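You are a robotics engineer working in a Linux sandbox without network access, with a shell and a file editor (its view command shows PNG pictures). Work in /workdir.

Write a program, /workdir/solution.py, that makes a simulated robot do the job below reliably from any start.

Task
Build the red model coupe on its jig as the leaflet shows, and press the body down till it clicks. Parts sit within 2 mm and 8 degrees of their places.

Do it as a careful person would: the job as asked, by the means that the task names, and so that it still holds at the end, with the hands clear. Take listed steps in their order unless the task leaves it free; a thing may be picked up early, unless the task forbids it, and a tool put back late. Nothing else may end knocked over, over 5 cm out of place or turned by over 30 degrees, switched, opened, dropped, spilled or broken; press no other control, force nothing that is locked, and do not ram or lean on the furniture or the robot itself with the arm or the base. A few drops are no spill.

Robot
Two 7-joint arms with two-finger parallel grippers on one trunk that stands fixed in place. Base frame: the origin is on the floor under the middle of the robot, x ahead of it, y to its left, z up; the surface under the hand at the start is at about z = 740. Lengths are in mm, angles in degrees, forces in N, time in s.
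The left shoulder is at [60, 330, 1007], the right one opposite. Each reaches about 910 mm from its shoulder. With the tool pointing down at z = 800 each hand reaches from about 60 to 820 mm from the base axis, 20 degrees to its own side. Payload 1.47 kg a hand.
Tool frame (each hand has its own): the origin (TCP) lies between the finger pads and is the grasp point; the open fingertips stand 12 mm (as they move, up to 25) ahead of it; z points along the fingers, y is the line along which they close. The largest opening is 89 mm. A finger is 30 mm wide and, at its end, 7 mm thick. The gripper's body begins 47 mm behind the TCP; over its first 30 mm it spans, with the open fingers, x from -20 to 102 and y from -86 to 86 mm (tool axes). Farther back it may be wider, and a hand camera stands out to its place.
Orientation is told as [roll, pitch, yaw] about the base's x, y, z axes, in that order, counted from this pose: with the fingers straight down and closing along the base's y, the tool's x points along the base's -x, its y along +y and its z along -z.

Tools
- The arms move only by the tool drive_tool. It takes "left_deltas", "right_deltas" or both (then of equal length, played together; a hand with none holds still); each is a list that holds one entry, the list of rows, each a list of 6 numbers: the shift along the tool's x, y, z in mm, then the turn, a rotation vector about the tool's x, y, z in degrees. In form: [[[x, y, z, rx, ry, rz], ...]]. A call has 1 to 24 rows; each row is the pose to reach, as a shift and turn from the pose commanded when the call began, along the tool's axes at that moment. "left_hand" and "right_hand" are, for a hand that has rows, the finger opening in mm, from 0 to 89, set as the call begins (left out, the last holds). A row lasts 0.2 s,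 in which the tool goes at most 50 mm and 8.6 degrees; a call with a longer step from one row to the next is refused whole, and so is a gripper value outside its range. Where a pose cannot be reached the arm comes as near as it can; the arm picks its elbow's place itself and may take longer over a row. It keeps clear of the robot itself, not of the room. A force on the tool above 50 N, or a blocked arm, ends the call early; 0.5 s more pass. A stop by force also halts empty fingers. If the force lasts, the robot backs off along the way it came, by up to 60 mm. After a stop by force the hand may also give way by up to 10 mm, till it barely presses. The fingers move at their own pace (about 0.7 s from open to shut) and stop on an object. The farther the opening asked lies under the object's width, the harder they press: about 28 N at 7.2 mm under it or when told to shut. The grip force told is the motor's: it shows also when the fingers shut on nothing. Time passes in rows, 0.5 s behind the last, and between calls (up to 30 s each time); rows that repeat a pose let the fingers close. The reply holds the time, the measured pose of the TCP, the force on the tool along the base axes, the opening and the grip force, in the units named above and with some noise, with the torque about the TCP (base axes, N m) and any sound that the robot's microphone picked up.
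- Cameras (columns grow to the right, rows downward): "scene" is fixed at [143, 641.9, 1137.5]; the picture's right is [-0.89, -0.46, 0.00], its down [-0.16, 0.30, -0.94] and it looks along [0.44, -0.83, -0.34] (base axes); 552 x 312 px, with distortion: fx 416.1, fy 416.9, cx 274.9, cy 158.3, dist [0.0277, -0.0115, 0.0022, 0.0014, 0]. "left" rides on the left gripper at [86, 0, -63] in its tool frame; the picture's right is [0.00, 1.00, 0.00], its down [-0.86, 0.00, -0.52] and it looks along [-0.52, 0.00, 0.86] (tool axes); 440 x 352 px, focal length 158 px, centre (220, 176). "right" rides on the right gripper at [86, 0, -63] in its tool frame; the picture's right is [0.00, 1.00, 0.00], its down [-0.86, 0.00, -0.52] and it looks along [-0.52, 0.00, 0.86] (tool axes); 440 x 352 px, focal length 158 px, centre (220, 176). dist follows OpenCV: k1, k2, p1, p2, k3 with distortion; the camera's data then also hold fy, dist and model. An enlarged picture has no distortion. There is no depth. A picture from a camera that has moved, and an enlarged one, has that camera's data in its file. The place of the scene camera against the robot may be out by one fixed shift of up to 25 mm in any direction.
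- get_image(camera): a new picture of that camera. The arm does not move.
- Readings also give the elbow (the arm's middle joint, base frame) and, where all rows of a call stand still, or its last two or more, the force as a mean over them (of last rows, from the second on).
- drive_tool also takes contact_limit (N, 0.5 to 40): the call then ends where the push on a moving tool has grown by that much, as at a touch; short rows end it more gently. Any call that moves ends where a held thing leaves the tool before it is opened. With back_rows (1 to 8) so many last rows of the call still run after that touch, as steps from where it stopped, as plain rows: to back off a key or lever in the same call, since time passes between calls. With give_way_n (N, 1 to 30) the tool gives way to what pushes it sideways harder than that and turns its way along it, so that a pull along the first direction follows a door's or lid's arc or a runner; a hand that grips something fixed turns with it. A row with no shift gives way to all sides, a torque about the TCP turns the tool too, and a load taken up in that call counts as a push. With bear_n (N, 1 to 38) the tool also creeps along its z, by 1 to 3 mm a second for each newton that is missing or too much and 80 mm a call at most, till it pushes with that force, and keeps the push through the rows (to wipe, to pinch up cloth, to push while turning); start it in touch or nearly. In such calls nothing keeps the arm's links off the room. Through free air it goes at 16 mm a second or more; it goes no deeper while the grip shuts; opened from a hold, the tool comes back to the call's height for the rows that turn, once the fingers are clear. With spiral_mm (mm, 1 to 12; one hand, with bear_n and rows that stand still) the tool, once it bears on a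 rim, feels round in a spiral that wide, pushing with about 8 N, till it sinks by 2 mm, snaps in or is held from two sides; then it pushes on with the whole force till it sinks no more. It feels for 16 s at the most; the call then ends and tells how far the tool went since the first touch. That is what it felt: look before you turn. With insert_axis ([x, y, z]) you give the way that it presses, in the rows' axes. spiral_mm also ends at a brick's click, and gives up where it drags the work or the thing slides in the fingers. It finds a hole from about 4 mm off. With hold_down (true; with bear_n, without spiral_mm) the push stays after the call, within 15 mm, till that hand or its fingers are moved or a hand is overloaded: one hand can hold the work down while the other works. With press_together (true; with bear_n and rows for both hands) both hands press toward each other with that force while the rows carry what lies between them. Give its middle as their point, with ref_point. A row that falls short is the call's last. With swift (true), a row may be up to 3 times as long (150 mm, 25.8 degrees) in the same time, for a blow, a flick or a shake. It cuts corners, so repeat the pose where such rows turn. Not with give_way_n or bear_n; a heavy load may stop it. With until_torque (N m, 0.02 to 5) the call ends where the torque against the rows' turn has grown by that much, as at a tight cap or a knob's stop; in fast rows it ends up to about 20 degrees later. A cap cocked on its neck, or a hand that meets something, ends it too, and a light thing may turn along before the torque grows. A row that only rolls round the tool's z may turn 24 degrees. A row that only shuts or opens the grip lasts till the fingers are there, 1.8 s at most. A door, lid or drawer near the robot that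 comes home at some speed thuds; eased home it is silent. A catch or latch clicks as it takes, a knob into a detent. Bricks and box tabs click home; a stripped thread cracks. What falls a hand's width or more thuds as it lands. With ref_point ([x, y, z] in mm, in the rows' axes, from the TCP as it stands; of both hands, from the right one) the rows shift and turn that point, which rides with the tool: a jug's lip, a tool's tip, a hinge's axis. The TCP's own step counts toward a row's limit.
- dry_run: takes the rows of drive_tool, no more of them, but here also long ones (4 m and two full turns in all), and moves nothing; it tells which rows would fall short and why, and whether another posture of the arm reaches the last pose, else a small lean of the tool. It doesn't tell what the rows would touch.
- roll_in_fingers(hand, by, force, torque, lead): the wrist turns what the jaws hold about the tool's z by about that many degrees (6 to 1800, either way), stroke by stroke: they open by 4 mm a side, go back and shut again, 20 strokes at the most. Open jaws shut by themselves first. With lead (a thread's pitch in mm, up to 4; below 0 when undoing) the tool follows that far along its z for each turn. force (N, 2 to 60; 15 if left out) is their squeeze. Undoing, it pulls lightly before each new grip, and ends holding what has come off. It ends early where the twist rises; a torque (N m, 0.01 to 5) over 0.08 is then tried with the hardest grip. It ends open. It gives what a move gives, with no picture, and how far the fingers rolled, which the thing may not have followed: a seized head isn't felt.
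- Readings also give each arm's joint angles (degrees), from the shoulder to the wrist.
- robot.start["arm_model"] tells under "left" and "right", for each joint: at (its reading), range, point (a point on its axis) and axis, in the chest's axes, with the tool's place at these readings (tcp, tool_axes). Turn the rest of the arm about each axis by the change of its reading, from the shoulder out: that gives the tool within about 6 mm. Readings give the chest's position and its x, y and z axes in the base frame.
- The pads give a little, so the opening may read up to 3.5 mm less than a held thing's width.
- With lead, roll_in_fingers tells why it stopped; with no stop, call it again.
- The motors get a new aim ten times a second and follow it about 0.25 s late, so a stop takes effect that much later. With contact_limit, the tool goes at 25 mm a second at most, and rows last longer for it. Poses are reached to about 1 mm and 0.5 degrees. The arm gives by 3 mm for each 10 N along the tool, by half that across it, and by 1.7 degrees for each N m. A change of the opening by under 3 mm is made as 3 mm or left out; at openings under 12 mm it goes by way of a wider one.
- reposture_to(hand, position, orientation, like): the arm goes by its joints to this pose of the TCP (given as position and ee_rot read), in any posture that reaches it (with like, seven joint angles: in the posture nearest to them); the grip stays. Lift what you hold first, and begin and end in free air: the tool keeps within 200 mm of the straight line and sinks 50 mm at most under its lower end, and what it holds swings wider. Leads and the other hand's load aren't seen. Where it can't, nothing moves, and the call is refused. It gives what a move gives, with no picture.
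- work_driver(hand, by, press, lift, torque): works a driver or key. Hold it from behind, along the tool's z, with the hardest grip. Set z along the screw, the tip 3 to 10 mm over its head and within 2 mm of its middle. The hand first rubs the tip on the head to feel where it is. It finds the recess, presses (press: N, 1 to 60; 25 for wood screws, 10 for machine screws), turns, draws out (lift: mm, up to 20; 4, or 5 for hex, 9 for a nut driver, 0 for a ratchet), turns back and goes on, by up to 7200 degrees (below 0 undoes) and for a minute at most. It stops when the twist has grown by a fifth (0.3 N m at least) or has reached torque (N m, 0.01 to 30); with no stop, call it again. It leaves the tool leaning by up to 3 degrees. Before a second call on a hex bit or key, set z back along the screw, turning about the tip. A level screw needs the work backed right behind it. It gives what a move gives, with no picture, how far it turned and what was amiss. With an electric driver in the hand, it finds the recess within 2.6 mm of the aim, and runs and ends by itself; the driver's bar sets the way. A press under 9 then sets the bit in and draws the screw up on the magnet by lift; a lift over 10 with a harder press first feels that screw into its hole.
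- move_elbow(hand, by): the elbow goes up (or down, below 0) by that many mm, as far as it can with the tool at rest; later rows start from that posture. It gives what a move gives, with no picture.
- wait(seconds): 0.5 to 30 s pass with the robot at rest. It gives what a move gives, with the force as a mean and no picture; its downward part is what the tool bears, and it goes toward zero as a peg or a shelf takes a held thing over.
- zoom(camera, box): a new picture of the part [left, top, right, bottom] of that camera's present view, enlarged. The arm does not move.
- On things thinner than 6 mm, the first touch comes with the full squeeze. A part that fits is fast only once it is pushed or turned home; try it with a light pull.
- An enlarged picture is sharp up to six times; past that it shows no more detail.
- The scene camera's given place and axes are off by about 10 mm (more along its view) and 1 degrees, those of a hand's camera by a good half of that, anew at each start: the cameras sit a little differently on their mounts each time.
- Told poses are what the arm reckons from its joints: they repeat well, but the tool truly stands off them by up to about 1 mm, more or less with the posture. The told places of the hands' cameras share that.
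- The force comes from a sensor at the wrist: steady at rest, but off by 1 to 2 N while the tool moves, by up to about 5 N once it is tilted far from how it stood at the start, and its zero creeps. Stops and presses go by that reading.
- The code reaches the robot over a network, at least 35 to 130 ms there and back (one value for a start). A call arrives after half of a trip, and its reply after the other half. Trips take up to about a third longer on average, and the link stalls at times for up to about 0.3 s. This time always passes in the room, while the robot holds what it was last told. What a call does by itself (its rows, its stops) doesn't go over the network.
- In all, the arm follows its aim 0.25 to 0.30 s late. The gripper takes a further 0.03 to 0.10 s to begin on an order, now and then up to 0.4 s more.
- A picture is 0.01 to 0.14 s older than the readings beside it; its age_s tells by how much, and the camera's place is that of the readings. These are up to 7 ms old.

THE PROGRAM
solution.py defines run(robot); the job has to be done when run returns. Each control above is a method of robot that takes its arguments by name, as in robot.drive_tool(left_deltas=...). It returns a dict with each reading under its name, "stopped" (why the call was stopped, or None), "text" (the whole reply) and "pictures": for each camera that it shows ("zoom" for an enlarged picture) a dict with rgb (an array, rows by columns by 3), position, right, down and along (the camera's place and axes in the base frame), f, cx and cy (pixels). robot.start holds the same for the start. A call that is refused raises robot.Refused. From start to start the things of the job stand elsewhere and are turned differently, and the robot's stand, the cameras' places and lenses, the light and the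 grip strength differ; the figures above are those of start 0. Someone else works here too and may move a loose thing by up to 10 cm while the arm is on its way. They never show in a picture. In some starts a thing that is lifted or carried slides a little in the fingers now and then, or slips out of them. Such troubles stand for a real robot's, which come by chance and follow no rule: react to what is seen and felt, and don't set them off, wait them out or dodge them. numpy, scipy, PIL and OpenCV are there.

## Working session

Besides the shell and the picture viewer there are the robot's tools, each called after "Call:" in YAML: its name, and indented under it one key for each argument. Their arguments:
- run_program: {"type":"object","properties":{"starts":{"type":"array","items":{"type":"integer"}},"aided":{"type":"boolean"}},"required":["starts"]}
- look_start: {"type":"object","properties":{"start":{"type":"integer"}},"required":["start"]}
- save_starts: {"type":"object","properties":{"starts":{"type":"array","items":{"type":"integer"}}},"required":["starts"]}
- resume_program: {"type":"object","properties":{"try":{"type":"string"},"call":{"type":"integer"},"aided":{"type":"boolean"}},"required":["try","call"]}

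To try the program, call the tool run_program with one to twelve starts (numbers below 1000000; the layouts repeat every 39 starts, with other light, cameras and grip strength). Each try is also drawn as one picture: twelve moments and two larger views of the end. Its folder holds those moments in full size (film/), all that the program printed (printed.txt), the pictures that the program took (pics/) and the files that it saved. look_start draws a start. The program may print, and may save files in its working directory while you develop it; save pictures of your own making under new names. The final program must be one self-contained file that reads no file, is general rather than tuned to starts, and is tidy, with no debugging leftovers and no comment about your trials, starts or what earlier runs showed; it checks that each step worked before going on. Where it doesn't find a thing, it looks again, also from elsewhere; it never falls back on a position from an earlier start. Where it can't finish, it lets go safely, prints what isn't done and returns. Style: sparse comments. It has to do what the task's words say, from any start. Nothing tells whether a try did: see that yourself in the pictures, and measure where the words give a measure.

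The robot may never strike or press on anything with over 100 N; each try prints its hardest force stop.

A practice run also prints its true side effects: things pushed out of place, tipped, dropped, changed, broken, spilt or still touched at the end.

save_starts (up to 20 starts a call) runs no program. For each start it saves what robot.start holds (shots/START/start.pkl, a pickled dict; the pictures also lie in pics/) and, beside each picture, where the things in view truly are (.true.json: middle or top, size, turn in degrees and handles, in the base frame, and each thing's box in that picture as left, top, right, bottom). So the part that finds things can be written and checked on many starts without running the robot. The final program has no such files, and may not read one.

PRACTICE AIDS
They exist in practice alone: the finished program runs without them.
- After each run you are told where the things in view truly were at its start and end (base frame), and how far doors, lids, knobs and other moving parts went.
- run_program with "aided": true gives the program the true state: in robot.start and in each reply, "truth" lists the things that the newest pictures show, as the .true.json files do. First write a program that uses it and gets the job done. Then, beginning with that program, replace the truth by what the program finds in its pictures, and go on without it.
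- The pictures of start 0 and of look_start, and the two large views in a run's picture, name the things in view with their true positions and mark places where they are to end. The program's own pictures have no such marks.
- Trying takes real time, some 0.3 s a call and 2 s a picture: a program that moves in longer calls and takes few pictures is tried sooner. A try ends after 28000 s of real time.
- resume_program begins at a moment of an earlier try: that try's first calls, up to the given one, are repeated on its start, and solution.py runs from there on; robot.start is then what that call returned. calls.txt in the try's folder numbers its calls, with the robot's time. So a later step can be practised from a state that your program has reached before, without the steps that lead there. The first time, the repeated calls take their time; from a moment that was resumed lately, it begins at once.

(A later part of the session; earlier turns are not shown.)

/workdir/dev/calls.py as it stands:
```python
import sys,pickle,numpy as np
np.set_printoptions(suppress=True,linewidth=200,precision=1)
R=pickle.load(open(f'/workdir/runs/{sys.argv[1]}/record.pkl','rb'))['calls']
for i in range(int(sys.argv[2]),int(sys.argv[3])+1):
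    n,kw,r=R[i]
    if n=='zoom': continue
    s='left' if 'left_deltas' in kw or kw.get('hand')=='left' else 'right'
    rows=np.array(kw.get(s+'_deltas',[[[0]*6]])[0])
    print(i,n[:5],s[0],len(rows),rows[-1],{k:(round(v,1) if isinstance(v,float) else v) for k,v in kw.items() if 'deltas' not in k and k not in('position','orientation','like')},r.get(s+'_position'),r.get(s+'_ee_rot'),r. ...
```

Call:
run_program:
  starts: [39,41,42,43,44,45]

```text
start 39: the program ran to its end; ended at 1244 s after 643 calls; force stops 0; side effects: none; picture: runs/025_start39/film.png
truly, at the start (base frame, mm): wheel set middle [518.0, 179.0, 763.0], turned -48.0 degrees; wheel set middle [577.0, 79.0, 763.0], turned -108.0 degrees; engine block middle [678.0, 172.0, 760.0], turned -169.0 degrees; intake plenum middle [621.0, 237.0, 744.0], turned 80.0 degrees; intake plenum middle [684.0, -211.0, 754.0], turned 11.0 degrees; rear silencer middle [605.0, 148.0, 756.0], turned 117.0 degrees; spare wheel middle [550.0, -210.0, 754.0], turned -80.0 degrees; cockpit tub middle [694.0, -398.0, 759.0], turned 27.0 degrees; tan bucket seat middle [490.0, -45.0, 766.0], turned 1.0 degrees; tan bucket seat middle [465.0, -113.0, 756.0], turned -170.0 degrees; cockpit dashboard middle [560.0, -354.0, 757.0], turned 106.0 degrees; rear wing middle [542.0, -424.0, 746.0], turned -150.0 degrees; coupe body middle [692.0, -95.0, 770.0], turned -90.0 degrees; black floor pan middle [580.0, -95.0, 769.0], turned -90.0 degrees; coupe project board middle [620.0, -95.0, 753.0], turned -90.0 degrees; folded blue t-shirt middle [554.0, 602.0, 771.0], turned -89.0 degrees
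truly, at the end (base frame, mm): wheel set middle [579.0, -150.0, 772.0], turned -90.0 degrees; wheel set middle [580.0, -43.0, 772.0], turned -90.0 degrees; engine block middle [579.0, -41.0, 778.0], turned -90.0 degrees; intake plenum middle [589.0, -42.0, 787.0], turned 90.0 degrees; intake plenum middle [569.0, -42.0, 787.0], turned -90.0 degrees; rear silencer middle [579.0, -12.0, 774.0], turned -90.0 degrees; spare wheel middle [580.0, -169.0, 772.0], turned -96.0 degrees; cockpit tub middle [580.0, -97.0, 778.0], turned -90.0 degrees; tan bucket seat middle [595.0, -86.0, 786.0], turned -90.0 degrees; tan bucket seat middle [563.0, -86.0, 786.0], turned -90.0 degrees; rear wing middle [579.0, -14.0, 804.0], turned -90.0 degrees; coupe body middle [580.0, -96.0, 786.0], turned -90.0 degrees; folded blue t-shirt middle [554.0, 602.0, 771.0], turned -89.0 degrees; folded blue t-shirt middle [563.0, 607.0, 750.0], turned -91.0 degrees
[640] The coupe is built and its body has clicked home.

start 41: the program ran to its end; ended at 940 s after 479 calls; force stops 0; side effects: none; picture: runs/025_start41/film.png
truly, at the start (base frame, mm): wheel set middle [536.0, 109.0, 759.0], turned 98.0 degrees; wheel set middle [655.0, 4.0, 763.0], turned 71.0 degrees; engine block middle [688.0, 147.0, 760.0], turned 12.0 degrees; intake plenum middle [804.0, 93.0, 754.0], turned -113.0 degrees; intake plenum middle [825.0, -176.0, 745.0], turned 90.0 degrees; rear silencer middle [556.0, -151.0, 756.0], turned -58.0 degrees; spare wheel middle [589.0, -61.0, 754.0], turned 94.0 degrees; cockpit tub middle [780.0, -435.0, 760.0], turned 95.0 degrees; tan bucket seat middle [534.0, -221.0, 766.0], turned -31.0 degrees; tan bucket seat middle [622.0,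 -301.0, 766.0], turned -79.0 degrees; cockpit dashboard middle [540.0, -370.0, 757.0], turned -58.0 degrees; rear wing middle [666.0, -444.0, 753.0], turned 48.0 degrees; coupe body middle [742.0, -145.0, 770.0], turned -90.0 degrees; black floor pan middle [630.0, -145.0, 769.0], turned -90.0 degrees; coupe project board middle [670.0, -145.0, 753.0], turned -90.0 degrees
truly, at the end (base frame, mm): wheel set middle [631.0, -200.0, 772.0], turned 91.0 degrees; wheel set middle [629.0, -93.0, 772.0], turned 91.0 degrees; engine block middle [629.0, -90.0, 778.0], turned -89.0 degrees; intake plenum middle [804.0, 93.0, 754.0], turned -113.0 degrees; intake plenum middle [825.0, -176.0, 745.0], turned 90.0 degrees; rear silencer middle [561.0, -157.0, 756.0], turned -59.0 degrees; spare wheel middle [589.0, -61.0, 754.0], turned 94.0 degrees; cockpit tub middle [780.0, -435.0, 760.0], turned 95.0 degrees; tan bucket seat middle [534.0, -221.0, 766.0], turned -31.0 degrees; tan bucket seat middle [622.0, -301.0, 766.0], turned -79.0 degrees; cockpit dashboard middle [540.0, -370.0, 757.0], turned -58.0 degrees; rear wing middle [666.0, -444.0, 753.0], turned 48.0 degrees; coupe body middle [742.0, -145.0, 770.0], turned -90.0 degrees; folded blue t-shirt middle [604.0, 552.0, 771.0], turned -89.0 degrees; folded blue t-shirt middle [613.0, 557.0, 750.0], turned -91.0 degrees
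[478] Not done: the plenum could not be fitted. Still to be fitted: plenum, plenum, silencer, spare wheel, tub, seat, seat, dashboard, body, wing.

start 42: the program ran to its end; ended at 849 s after 448 calls; force stops 0; side effects: none; picture: runs/025_start42/film.png
truly, at the start (base frame, mm): wheel set middle [629.0, 330.0, 753.0], turned 61.0 degrees; wheel set middle [474.0, 18.0, 759.0], turned 116.0 degrees; engine block middle [734.0, 238.0, 750.0], turned -13.0 degrees; intake plenum middle [670.0, 79.0, 754.0], turned 149.0 degrees; intake plenum middle [687.0, 37.0, 754.0], turned -161.0 degrees; rear silencer middle [621.0, 29.0, 756.0], turned 51.0 degrees; spare wheel middle [705.0, -323.0, 754.0], turned 10.0 degrees; cockpit tub middle [721.0, -408.0, 757.0], turned -28.0 degrees; tan bucket seat middle [498.0, -285.0, 766.0], turned -107.0 degrees; tan bucket seat middle [485.0, -71.0, 766.0], turned 94.0 degrees; cockpit dashboard middle [542.0, -415.0, 753.0], turned -9.0 degrees; rear wing middle [620.0, -360.0, 756.0], turned 171.0 degrees; coupe body middle [692.0, -95.0, 770.0], turned -90.0 degrees; black floor pan middle [580.0, -95.0, 769.0], turned -90.0 degrees; coupe project board middle [620.0, -95.0, 753.0], turned -90.0 degrees
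truly, at the end (base frame, mm): wheel set middle [579.0, -43.0, 772.0], turned 90.0 degrees; wheel set middle [580.0, -150.0, 772.0], turned 90.0 degrees; engine block middle [579.0, -40.0, 778.0], turned -90.0 degrees; intake plenum middle [589.0, -41.0, 787.0], turned 90.0 degrees; intake plenum middle [687.0, 37.0, 754.0], turned -161.0 degrees; rear silencer middle [620.0, 27.0, 756.0], turned 52.0 degrees; spare wheel middle [705.0, -323.0, 754.0], turned 10.0 degrees; cockpit tub middle [721.0, -408.0, 757.0], turned -28.0 degrees; tan bucket seat middle [498.0, -285.0, 766.0], turned -107.0 degrees; tan bucket seat middle [485.0, -71.0, 766.0], turned 94.0 degrees; cockpit dashboard middle [542.0, -415.0, 753.0], turned -9.0 degrees; rear wing middle [620.0, -360.0, 756.0], turned 171.0 degrees; coupe body middle [692.0, -95.0, 770.0], turned -90.0 degrees; folded blue t-shirt middle [554.0, 602.0, 771.0], turned -89.0 degrees; folded blue t-shirt middle [563.0, 607.0, 750.0], turned -91.0 degrees
[447] Not done: the plenum could not be fitted. Still to be fitted: plenum, silencer, spare wheel, tub, seat, seat, dashboard, body, wing.

start 43: the program ran to its end; ended at 20 s after 9 calls; force stops 0; side effects: none; picture: runs/025_start43/film.png
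truly, at the start (base frame, mm): wheel set middle [527.0, 205.0, 759.0], turned 168.0 degrees; wheel set middle [749.0, 218.0, 759.0], turned -32.0 degrees; engine block middle [625.0, 119.0, 760.0], turned -166.0 degrees; intake plenum middle [666.0, 222.0, 744.0], turned -82.0 degrees; intake plenum middle [769.0, -49.0, 745.0], turned -90.0 degrees; rear silencer middle [610.0, 220.0, 751.0], turned -5.0 degrees; spare wheel middle [720.0, -351.0, 754.0], turned 7.0 degrees; cockpit tub middle [657.0, -419.0, 755.0], turned 95.0 degrees; tan bucket seat middle [537.0, -232.0, 766.0], turned 19.0 degrees; tan bucket seat middle [509.0, -181.0, 766.0], turned -89.0 degrees; cockpit dashboard middle [532.0, -401.0, 747.0], turned 92.0 degrees; rear wing middle [456.0, -403.0, 746.0], turned -15.0 degrees; coupe body middle [692.0, -95.0, 770.0], turned -90.0 degrees; black floor pan middle [580.0, -95.0, 769.0], turned -90.0 degrees; coupe project board middle [620.0, -95.0, 753.0], turned -90.0 degrees
truly, at the end (base frame, mm): wheel set middle [527.0, 205.0, 759.0], turned 168.0 degrees; wheel set middle [749.0, 218.0, 759.0], turned -32.0 degrees; engine block middle [625.0, 119.0, 760.0], turned -166.0 degrees; intake plenum middle [666.0, 222.0, 744.0], turned -82.0 degrees; intake plenum middle [769.0, -49.0, 745.0], turned -90.0 degrees; rear silencer middle [610.0, 220.0, 751.0], turned -5.0 degrees; spare wheel middle [720.0, -351.0, 754.0], turned 7.0 degrees; cockpit tub middle [657.0, -419.0, 755.0], turned 95.0 degrees; tan bucket seat middle [537.0, -232.0, 766.0], turned 19.0 degrees; tan bucket seat middle [509.0, -181.0, 766.0], turned -89.0 degrees; cockpit dashboard middle [532.0, -401.0, 747.0], turned 92.0 degrees; rear wing middle [456.0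, -403.0, 746.0], turned -15.0 degrees; coupe body middle [692.0, -95.0, 770.0], turned -90.0 degrees; folded blue t-shirt middle [554.0, 602.0, 771.0], turned -89.0 degrees; folded blue t-shirt middle [563.0, 607.0, 750.0], turned -91.0 degrees
[8] Not done: the left arm did not get there. Still to be fitted: wheel set, wheel set, engine, plenum, plenum, silencer, spare wheel, tub, seat, seat

start 44: the program ran to its end; ended at 1230 s after 638 calls; force stops 0; side effects: none; picture: runs/025_start44/film.png
truly, at the start (base frame, mm): wheel set middle [437.0, 143.0, 753.0], turned 166.0 degrees; wheel set middle [688.0, 17.0, 763.0], turned 122.0 degrees; engine block middle [690.0, 115.0, 760.0], turned 14.0 degrees; intake plenum middle [756.0, 112.0, 754.0], turned -166.0 degrees; intake plenum middle [782.0, 29.0, 754.0], turned 73.0 degrees; rear silencer middle [512.0, -107.0, 751.0], turned 110.0 degrees; spare wheel middle [590.0, -218.0, 754.0], turned -96.0 degrees; cockpit tub middle [701.0, -369.0, 760.0], turned -144.0 degrees; tan bucket seat middle [663.0, -475.0, 756.0], turned 3.0 degrees; tan bucket seat middle [560.0, -171.0, 766.0], turned 170.0 degrees; cockpit dashboard middle [597.0, -410.0, 757.0], turned 144.0 degrees; rear wing middle [506.0, -261.0, 749.0], turned -114.0 degrees; coupe body middle [742.0, -145.0, 770.0], turned -90.0 degrees; black floor pan middle [630.0, -145.0, 769.0], turned -90.0 degrees
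truly, at the end (base frame, mm): wheel set middle [630.0, -200.0, 772.0], turned 90.0 degrees; wheel set middle [629.0, -93.0, 772.0], turned 90.0 degrees; engine block middle [629.0, -91.0, 778.0], turned -90.0 degrees; intake plenum middle [619.0, -92.0, 787.0], turned -90.0 degrees; intake plenum middle [639.0, -91.0, 787.0], turned 90.0 degrees; rear silencer middle [629.0, -62.0, 774.0], turned -90.0 degrees; spare wheel middle [630.0, -219.0, 772.0], turned -9.0 degrees; cockpit tub middle [630.0, -147.0, 778.0], turned -90.0 degrees; tan bucket seat middle [613.0, -135.0, 786.0], turned -90.0 degrees; tan bucket seat middle [645.0, -135.0, 786.0], turned -90.0 degrees; cockpit dashboard middle [630.0, -169.0, 785.0], turned -91.0 degrees; rear wing middle [630.0, -63.0, 804.0], turned -90.0 degrees; coupe body middle [630.0, -146.0, 786.0], turned -90.0 degrees; folded blue t-shirt middle [604.0, 552.0, 771.0], turned -89.0 degrees; folded blue t-shirt middle [613.0, 557.0, 750.0], turned -91.0 degrees
[637] The coupe is built and its body has clicked home.

start 45: the program ran to its end; ended at 1397 s after 676 calls; force stops 0; side effects: none; picture: runs/025_start45/film.png
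truly, at the start (base frame, mm): wheel set middle [548.0, 239.0, 763.0], turned -90.0 degrees; wheel set middle [618.0, 133.0, 763.0], turned -50.0 degrees; engine block middle [625.0, 243.0, 760.0], turned 149.0 degrees; intake plenum middle [684.0, 275.0, 754.0], turned -90.0 degrees; intake plenum middle [756.0, 224.0, 754.0], turned 127.0 degrees; rear silencer middle [506.0, 2.0, 756.0], turned 120.0 degrees; spare wheel middle [575.0, -147.0, 754.0], turned -19.0 degrees; cockpit tub middle [714.0, -310.0, 757.0], turned 22.0 degrees; tan bucket seat middle [458.0, -280.0, 756.0], turned 131.0 degrees; tan bucket seat middle [464.0, 126.0, 756.0], turned 90.0 degrees; cockpit dashboard middle [562.0, -212.0, 757.0], turned 174.0 degrees; rear wing middle [459.0, -99.0, 749.0], turned -158.0 degrees; coupe body middle [692.0, 5.0, 770.0], turned -90.0 degrees; black floor pan middle [580.0, 5.0, 769.0], turned -90.0 degrees; coupe project board middle [620.0, 5.0, 753.0], turned -90.0 degrees
truly, at the end (base frame, mm): wheel set middle [580.0, 57.0, 772.0], turned -90.0 degrees; wheel set middle [580.0, -50.0, 772.0], turned 90.0 degrees; engine block middle [580.0, 60.0, 778.0], turned -90.0 degrees; intake plenum middle [570.0, 60.0, 787.0], turned -90.0 degrees; intake plenum middle [590.0, 60.0, 787.0], turned 91.0 degrees; rear silencer middle [580.0, 89.0, 774.0], turned -90.0 degrees; spare wheel middle [580.0, -68.0, 772.0], turned -94.0 degrees; cockpit tub middle [580.0, 4.0, 778.0], turned -90.0 degrees; tan bucket seat middle [563.0, 15.0, 786.0], turned -90.0 degrees; tan bucket seat middle [595.0, 15.0, 786.0], turned -90.0 degrees; cockpit dashboard middle [580.0, -19.0, 785.0], turned -90.0 degrees; rear wing middle [580.0, 86.0, 804.0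], turned -90.0 degrees; coupe body middle [580.0, 5.0, 786.0], turned -90.0 degrees; folded blue t-shirt middle [555.0, 702.0, 771.0], turned -89.0 degrees; folded blue t-shirt middle [563.0, 707.0, 750.0], turned -91.0 degrees
[675] The coupe is built and its body has clicked home.
```

```bash
cd /workdir/dev; python3 calls.py 025_start43 1 9 | cut -c1-250; ./lg 025_start43 0 9 220; ./lg 025_start41 0 500 200 | grep -v straight | grep -E "survey|cal |Trying|exam|pre|pick" | tail -42; ./lg 025_start42 0 500 200 | grep -E "survey|cal |Trying|exam|pre|pick" | tail -16
```

```text
1 drive r 20 [  14.3 -254.   127.4    0.1   -0.1   92.2] {} [330.1, -440.3, 980.0] [-0.1, 0.1, -92.0] [0.2, 0.0, 0.0] 88.7 0.0 None 
2 drive l 13 [ -55.7 -245.2  -66.8   -1.1   10.1   12.9] {'left_hand': 89.0} [480.2, -60.1, 1100.0] [0.1, 10.2, -12.8] [-0.1, 0.2, -0.1] 88.7 0.0 None 
4 drive l 11 [ 97.1 162.2  17.4   2.2  -0.1 -12.4] {'left_hand': 89.0} [419.7, 120.0, 1099.7] [-0.2, 9.8, -0.3] [-0.2, 0.1, 0.0] 88.7 0.0 None 
7 drive l 16 [  -1.8 -360.     0.    -4.8    0.1   27. ] {'left_hand': 89.0} [419.0, -136.2, 1099.3] [0.2, 9.6, -19.8] [-0.3, 0.2, -0.3] 88.7 0.1 None 
8 drive l 8 [-35.5 -97.3  -7.1  -1.2   0.4   7.8] {'left_hand': 89.0} [419.3, -136.8, 1098.3] [0.1, 9.6, -19.8] [-0.2, 0.2, -0.2] 88.7 0.1 None 
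9 drive l 23 [ 255.8  512.2  164.1    9.4   -6.2 -111.7] {} [330.4, 440.3, 979.9] [0.3, 0.0, 91.9] [-0.1, 0.1, -0.2] 88.7 0.1 None 
[7] said ['left hand out of reach, approached as far as the arm can: row 9 (row 9: the arm is stretched; short by 6.0 mm and 0.0 degrees)'] [-0.3 0.2 -0.3]
[7] travel fell short [48.3 91.4 9.2 1.2 -0.4 -7.8] [50.4, 47.7, -1.4, 22.7, 6.4, 118.0, -147.8] 725.0 29.0 10.0
[8] said ['left hand out of reach, approached as far as the arm can: row 2 (row 2: the arm is stretched; short by 34.0 mm and 3.0 degrees)'] [-0.2 0.2 -0.2]
[8] travel fell short [47.6 91. 10.1 1.3 -0.4 -7.8] [50.5, 47.7, -1.4, 22.8, 6.4, 117.8, -147.8] 725.0 29.0 10.0
[8] Not done: the left arm did not get there. Still to be fitted: wheel set, wheel set, engine, plenum, plenum, silencer, spare wheel, tub, seat, seat, dashboard, body, wing.
[9] cpu 0
[239] pick right cost 0.3 w77 lean 9 spare 0.0 True
[243] pre [ 0.1 0.7 -0. ] 0.62
[279] examine engine [279 278 216 213 -75] 0.67 [689.2 147.3 759.7] 1
[279] pick left cost 1.6 w38 lean 1 spare 0.0 True
[284] pre [ 0.1 0.5 -0. ] 0.74
[318] examine plenum [78 78 78 -5 -7] 0.52 [ 561.7 -147.3 756.9] 180
[318] pick right cost 15.7 w30 lean 15 spare 0.0 True
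[322] pre [-0.1 0.1 0. ] 0.49
[325] Trying again: the fingers did not get down to the plenum.
[333] examine plenum [75 74 74 74 74] 0.51 [ 561.7 -147.3 757. ] 180
[333] pick right cost 16.1 w30 lean 60 spare 0.0 True
[335] pre [ 0.5 -0.3 0. ] 0.59
[338] Trying again: the fingers did not get down to the plenum.
[348] examine plenum [66 66 66 66 51] 0.49 [ 563.5 -150.6 756.9] 180
[348] pick right cost 16.7 w30 lean 45 spare 0.0 True
[351] pre [ 0.7 -0.4 0. ] 0.77
[354] Trying again: the fingers did not get down to the plenum.
[363] examine plenum [57 42 28 16 9] 0.47 [ 564.6 -151.5 756.9] 179
[395] examine plenum [74 74 71 27 27] 0.51 [ 554.6 -157.9 756.9] 179
[395] pick right cost 15.7 w30 lean 14 spare 0.0 True
[398] pre [ 0. -0.4 0. ] 0.43
[401] Trying again: the fingers did not get down to the plenum.
[409] examine plenum [66 60 36 13 12] 0.5 [ 564.9 -151.6 756.9] 180
[409] pick right cost 16.8 w30 lean 15 spare 0.0 True
[412] pre [ 0.3 -0. 0. ] 0.49
[415] Trying again: the fingers did not get down to the plenum.
[425] examine plenum [72 72 72 72 65] 0.51 [ 565.1 -151.6 757. ] 180
[425] pick right cost 17.0 w30 lean 60 spare 0.0 True
[427] pre [ 0.4 -0.3 0. ] 0.59
[430] Trying again: the fingers did not get down to the plenum.
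[439] examine plenum [67 66 65 16 0] 0.5 [ 556.2 -160.4 757.2] 180
[439] pick right cost 16.0 w30 lean 60 spare 0.0 True
[442] pre [0.3 0.1 0. ] 0.6
[445] Trying again: the fingers did not get down to the plenum.
[455] examine plenum [68 67 67 67 67] 0.49 [ 556.7 -161. 756.9] 180
[455] pick right cost 16.1 w30 lean 45 spare 0.0 True
[461] pre [ 0.3 -0.3 0. ] 0.75
[464] Trying again: the fingers did not get down to the plenum.
[473] examine plenum [70 70 70 70 64] 0.5 [ 556.7 -161.2 757. ] 180
[473] pick right cost 16.4 w30 lean 45 spare 0.0 True
[475] pre [-0.3 0.3 0. ] 0.76
[478] Trying again: the fingers did not get down to the plenum.
[395] examine plenum [87 87 86 86 86] 0.55 [626.2 24.7 756.9] 180
[395] pick left cost 17.1 w30 lean 30 spare 0.0 True
[397] pre [0.3 0.5 0. ] 0.49
[400] Trying again: the fingers did not get down to the plenum.
[409] examine plenum [85 85 85 38 32] 0.53 [626. 24.1 756.8] 180
[409] pick left cost 17.3 w30 lean 45 spare 0.0 True
[411] pre [-0. -0.3 0. ] 0.78
[414] Trying again: the fingers did not get down to the plenum.
[425] examine plenum [88 88 88 86 79] 0.55 [625.3 23.3 756.7] 180
[425] pick left cost 17.4 w30 lean 0 spare 0.0 True
[430] pre [-0. 0.4 0. ] 0.49
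[433] Trying again: the fingers did not get down to the plenum.
[443] examine plenum [85 61 59 59 59] 0.53 [621.4 25. 762.4] 118
[443] pick left cost 10.2 w30 lean 14 spare 0.0 True
[447] pre [ 0.4 -0.1 0. ] 0.1
[447] Trying again: the plenum has moved.
```

```bash
cd /workdir && ls && ls src dev && wc -l src/*.py && cat src/e_cal.py
```

```text
dev
pics
runs
shots
solution.py
src
start0
dev:
all4.sh
brief.py
build.py
cal0.py
cal1.py
calls.py
cams4.pkl
crop.py
e.py
ed.py
elb.py
lay0.pkl
lay1.pkl
lay10.pkl
lay11.pkl
lay12.pkl
lay15.pkl
lay16.pkl
lay17.pkl
lay18.pkl
lay2.pkl
lay3.pkl
lay4.pkl
lay5.pkl
lay7.pkl
lay8.pkl
lg
m0.npy
m1.py
m2.py
m3.py
m4.py
m5.py
mfit.py
mkres.py
notes.py
ortho.py
replay.py
scene.py
shapefit.py
sheet.py
show.py
st1.py
st2.py
sv
sv.py
t1.py
t10.py
t2.py
t20.py
t21.py
t22.py
t23.py
t24.py
t25.py
t26.py
t27.py
t28.py
t29.py
t3.py
t30.py
t31.py
t4.py
t5.py
t6.py
t7.py
t8.py
t9.py
tr.py
trk.py
tubT.npy
v.png
v2.png
watch.py
x_base.py
x_creep.py
x_probe.py
x_rec.py
x_srv.py
x_state.py
x_survey.py
x_t.py

src:
a_geom.py
b_shapes.py
c_fit.py
d_arm.py
d_table.py
e_cal.py
f_kit.py
g_find.py
h_plan.py
i_bench.py
j_hands.py
k_build.py
   181 src/a_geom.py
   195 src/b_shapes.py
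   270 src/c_fit.py
   209 src/d_arm.py
    91 src/d_table.py
   121 src/e_cal.py
   109 src/f_kit.py
   187 src/g_find.py
   138 src/h_plan.py
   141 src/i_bench.py
   174 src/j_hands.py
   259 src/k_build.py
  2075 total
from d_table import *  #DEV

# ---------------------------------------------------------------- finding the jig and truing the cameras


def find_jig(table, arm):
    """The floor pan's rough pose, from the green board that it stands on."""
    for x, y in ((480, -60), (420, 120), (420, -240)):
        table.travel(arm, tool_pose([x, y, 1100], arm.bearing(shift(x, y)) + 30 * arm.sign, -10), WIDEST)
        view = arm.look_wide()
        mask = cv2.morphologyEx(greenish(view.tone).astype(np.uint8), cv2.MORPH_CLOSE, np.ones((3, 3)))
        outlines, _ = cv2.findContours(mask, cv2.RETR_EXTERNAL, cv2.CHAIN_APPROX_NONE)
        if not outlines:
            continue
        rim = view.on_level(max(outlines, key=cv2.contourArea)[:, 0], TABLE_HEIGHT + MAT_Z - TABLE_Z)
        centre, size, yaw = cv2.minAreaRect(rim[:, :2].astype(np.float32))
        if norm(sorted(size, reverse=True) - np.ptp(BOARD_BOUNDS, axis=0)) > 50:
            continue
        yaw += 90 * (size[0] < size[1])
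        guesses = [shift(*centre, TABLE_HEIGHT - TABLE_Z) @ turn(z=yaw + way) @ shift(*-BOARD_BOUNDS.mean(0)) for way in (0, 180)]
        view = arm.look(np.vstack([apply(guess, PAN.corners) for guess in guesses]), 15)
        fits = [refine(PAN, [view], pose, (4, 3, 2, 1), (5, 5, 1, 0.01, 0.01, 2)) for pose in search(PAN, [view], guesses, lattice(24, 2), 1.2)]
        jig = max(fits, key=lambda pose: edge_support(PAN, [view], pose))
        if edge_support(PAN, [view], jig) > 0.25:
            return jig
    raise Stuck("the jig was not found")


def calibrate(table, arm, jig):
    """Finds how the camera sits on the hand from views of the pan and the fingers; returns the pan's pose."""
    pans, fingers = [], []
    for yaw, slant, pitch, opening in ((20, 5, -10, 30), (80, 40, 20, 60), (180, 15, 0, WIDEST)):
        eye = jig[:3, 3] + apply(turn(z=yaw * arm.sign) @ turn(y=-slant), 190 * UP)
        table.travel(arm, arm.eased(arm.viewpoint(eye, yaw * arm.sign, pitch), jig[:3, 3]), opening)
        pans += [arm.look(apply(jig, box(0, 92 * end, -38, 38, 0, 8)), 12) for end in SIDES]
        fingers.append(arm.look(np.vstack([apply(pose, FINGER.points) for pose in finger_poses(arm.pose, arm.opening)]), 8))
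        fingers[-1].blockers = []
    for view in pans:
        arm.place(view)

    def seen_pans(numbers):
        return [inv(view.tool @ CAMERA @ twist(numbers[:6])) @ nudge(jig, np.r_[numbers[6:9] + numbers[10 + i // 2 * 3:][:3], 0, 0, numbers[9]])
                for i, view in enumerate(pans)]

    def layout(numbers):
        items = [(PAN, view, view.pose @ pose) for view, pose in zip(pans, seen_pans(numbers))]
        for view in fingers:
            tool = view.pose @ inv(CAMERA @ twist(numbers[:6]))
            items += [(FINGER, view, pose) for pose in finger_poses(tool, view.opening)]
        return items

    def supports(numbers, of):
        return [edge_support(shape, [view], pose) for shape, view, pose in layout(numbers) if shape is of]

    def misses(numbers):
        gaps = [untwist(inv(fit) @ pose) / [0.5, 0.5, 0.5, 0.3, 0.3, 0.2] for fit, pose in zip(fits, seen_pans(numbers)[::2])]
        return np.concatenate(gaps + [numbers / slack])

    fits = []
    for pair in zip(pans[::2], pans[1::2]):
        guesses = [shift(*along * unit(pair[0].eye - jig[:3, 3])) @ jig @ turn(z=yaw) for along in range(-24, 25, 3) for yaw in (-3, -1.5, 0, 1.5, 3)]
        tries = [refine(PAN, pair, pose, (4, 3, 2.5, 2, 1, 0.6), (10, 10, 10, 2, 2, 2)) for pose in search(PAN, pair, guesses, lattice(36, 2), 1.2, 3)]
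        if DEBUG: print([(untwist(t).round(1).tolist(), round(edge_support(PAN, pair, t), 2)) for t in tries])  #DEV
        fits.append(inv(pair[0].pose) @ max(tries, key=lambda pose: edge_support(PAN, pair, pose)))
    slack = np.array([5] * 3 + [1] * 3 + [15] * 3 + [3] + [0.2] * 9, float)
    numbers = least_squares(misses, np.zeros(len(slack)), loss="soft_l1").x
    slide = np.zeros(len(slack))  # the pan alone hardly tells the camera's place along the fingers
    slide[:3], slide[8] = CAMERA[2, :3], -1
    numbers = max((numbers + along * slide for along in np.arange(-10, 10, 0.5)), key=lambda n: sum(supports(n, FINGER)))
    numbers = adjust(layout, slack, (1.5, 1.5, 1.2, 0.8, 0.6, 0.4, 0.4), numbers)
    support = supports(numbers, PAN) + supports(numbers, FINGER)
    print("cal", arm.side, numbers[:6].round(1), abs(numbers[10:]).max().round(2), min(support[:6]).round(2), min(support[6:]).round(2))  #DEV
    if DEBUG: DEBUG(layout(numbers))  #DEV
    if min(support) < 0.25 or min(support[6:]) < 0.42:
        return None
    arm.mount = twist(numbers[:6])
    return nudge(jig, np.r_[numbers[6:9], 0, 0, numbers[9]])


def overview(arm, low, high, z, grain=0.6):
    """One picture of a patch of the table as if taken straight down, put together from enlarged ones."""
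    eye = (arm.pose @ CAMERA @ arm.mount)[:3, 3]
    width, height = ((high - low)[::-1] / grain).astype(int)
    picture = dict(rgb=np.zeros((height, width, 3), np.uint8), position=eye, right=[0, 1, 0], down=[1, 0, 0], along=[0, 0, -1],
                   f=(eye[2] - z) / grain, cx=(eye[1] - low[1]) / grain, cy=(eye[0] - low[0]) / grain)
    marks = np.float32([(0.3, 0.3), (0.7, 0.3), (0.7, 0.7), (0.3, 0.7)] * np.array([width, height]))
    marked = View(picture).on_level(marks, z)

    def redrawn(view, image):
        mapping = cv2.getPerspectiveTransform(np.float32(view.project(marked)), marks)
        return cv2.warpPerspective(np.float32(image), mapping, (width, height), borderMode=cv2.BORDER_REPLICATE)

    wide = arm.look_wide()
    coarse = redrawn(wide, wide.rgb)
    feather = np.minimum.outer(*(np.minimum(np.arange(n), np.arange(n)[::-1]).clip(0, 12) for n in wide.size[::-1]))
    total, weight = 1e-3 * coarse, np.full((height, width, 1), 1e-3, np.float32)
    xs, ys = (np.linspace(a, b, int(np.ceil((b - a) / (300 * grain))) + 1) for a, b in zip(low, high))
    for (x0, x1), (y0, y1) in itertools.product(zip(xs, xs[1:]), zip(ys, ys[1:])):
        tile = arm.look(box(x0, x1, y0, y1, z, z), 6)
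        share = redrawn(tile, feather)
        inside = share > 0
        if inside.any():
            fine = redrawn(tile, tile.rgb)[inside]
            total[inside] += share[inside, None] * fine * np.median((coarse[inside][::7] + 1) / (fine[::7] + 1), axis=0)
            weight[inside] += share[inside, None]
    whole = View(dict(picture, rgb=np.uint8(np.minimum(total / weight, 255))))
    whole.source = wide
    return whole


def vantage(table, arm, eye, points):
    """A pose in reach, with the camera near the eye, that shows most of the points; and its cost."""
    options = []
    lens = arm.lens
    for pull, yaw, pitch in itertools.product((0, 0.08, 0.16, 0.3), range(0, 360, 30), (-15, -5, 5, 15)):
        tool = arm.viewpoint(eye + pull * (arm.shoulder - eye), yaw, pitch)
        if table.admits(arm, tool):
            lens.pose, lens.blockers = tool @ CAMERA, [(FINGER, pose) for pose in finger_poses(tool, WIDEST)]
            swing = abs(arm.wrist_turn(tool) - arm.wrist_turn(arm.pose))
            options.append((1 - lens.shows(points).mean() + pull / 2 + swing / 6000, tool))
    return min(options, key=lambda option: option[0], default=(np.inf, None))
```

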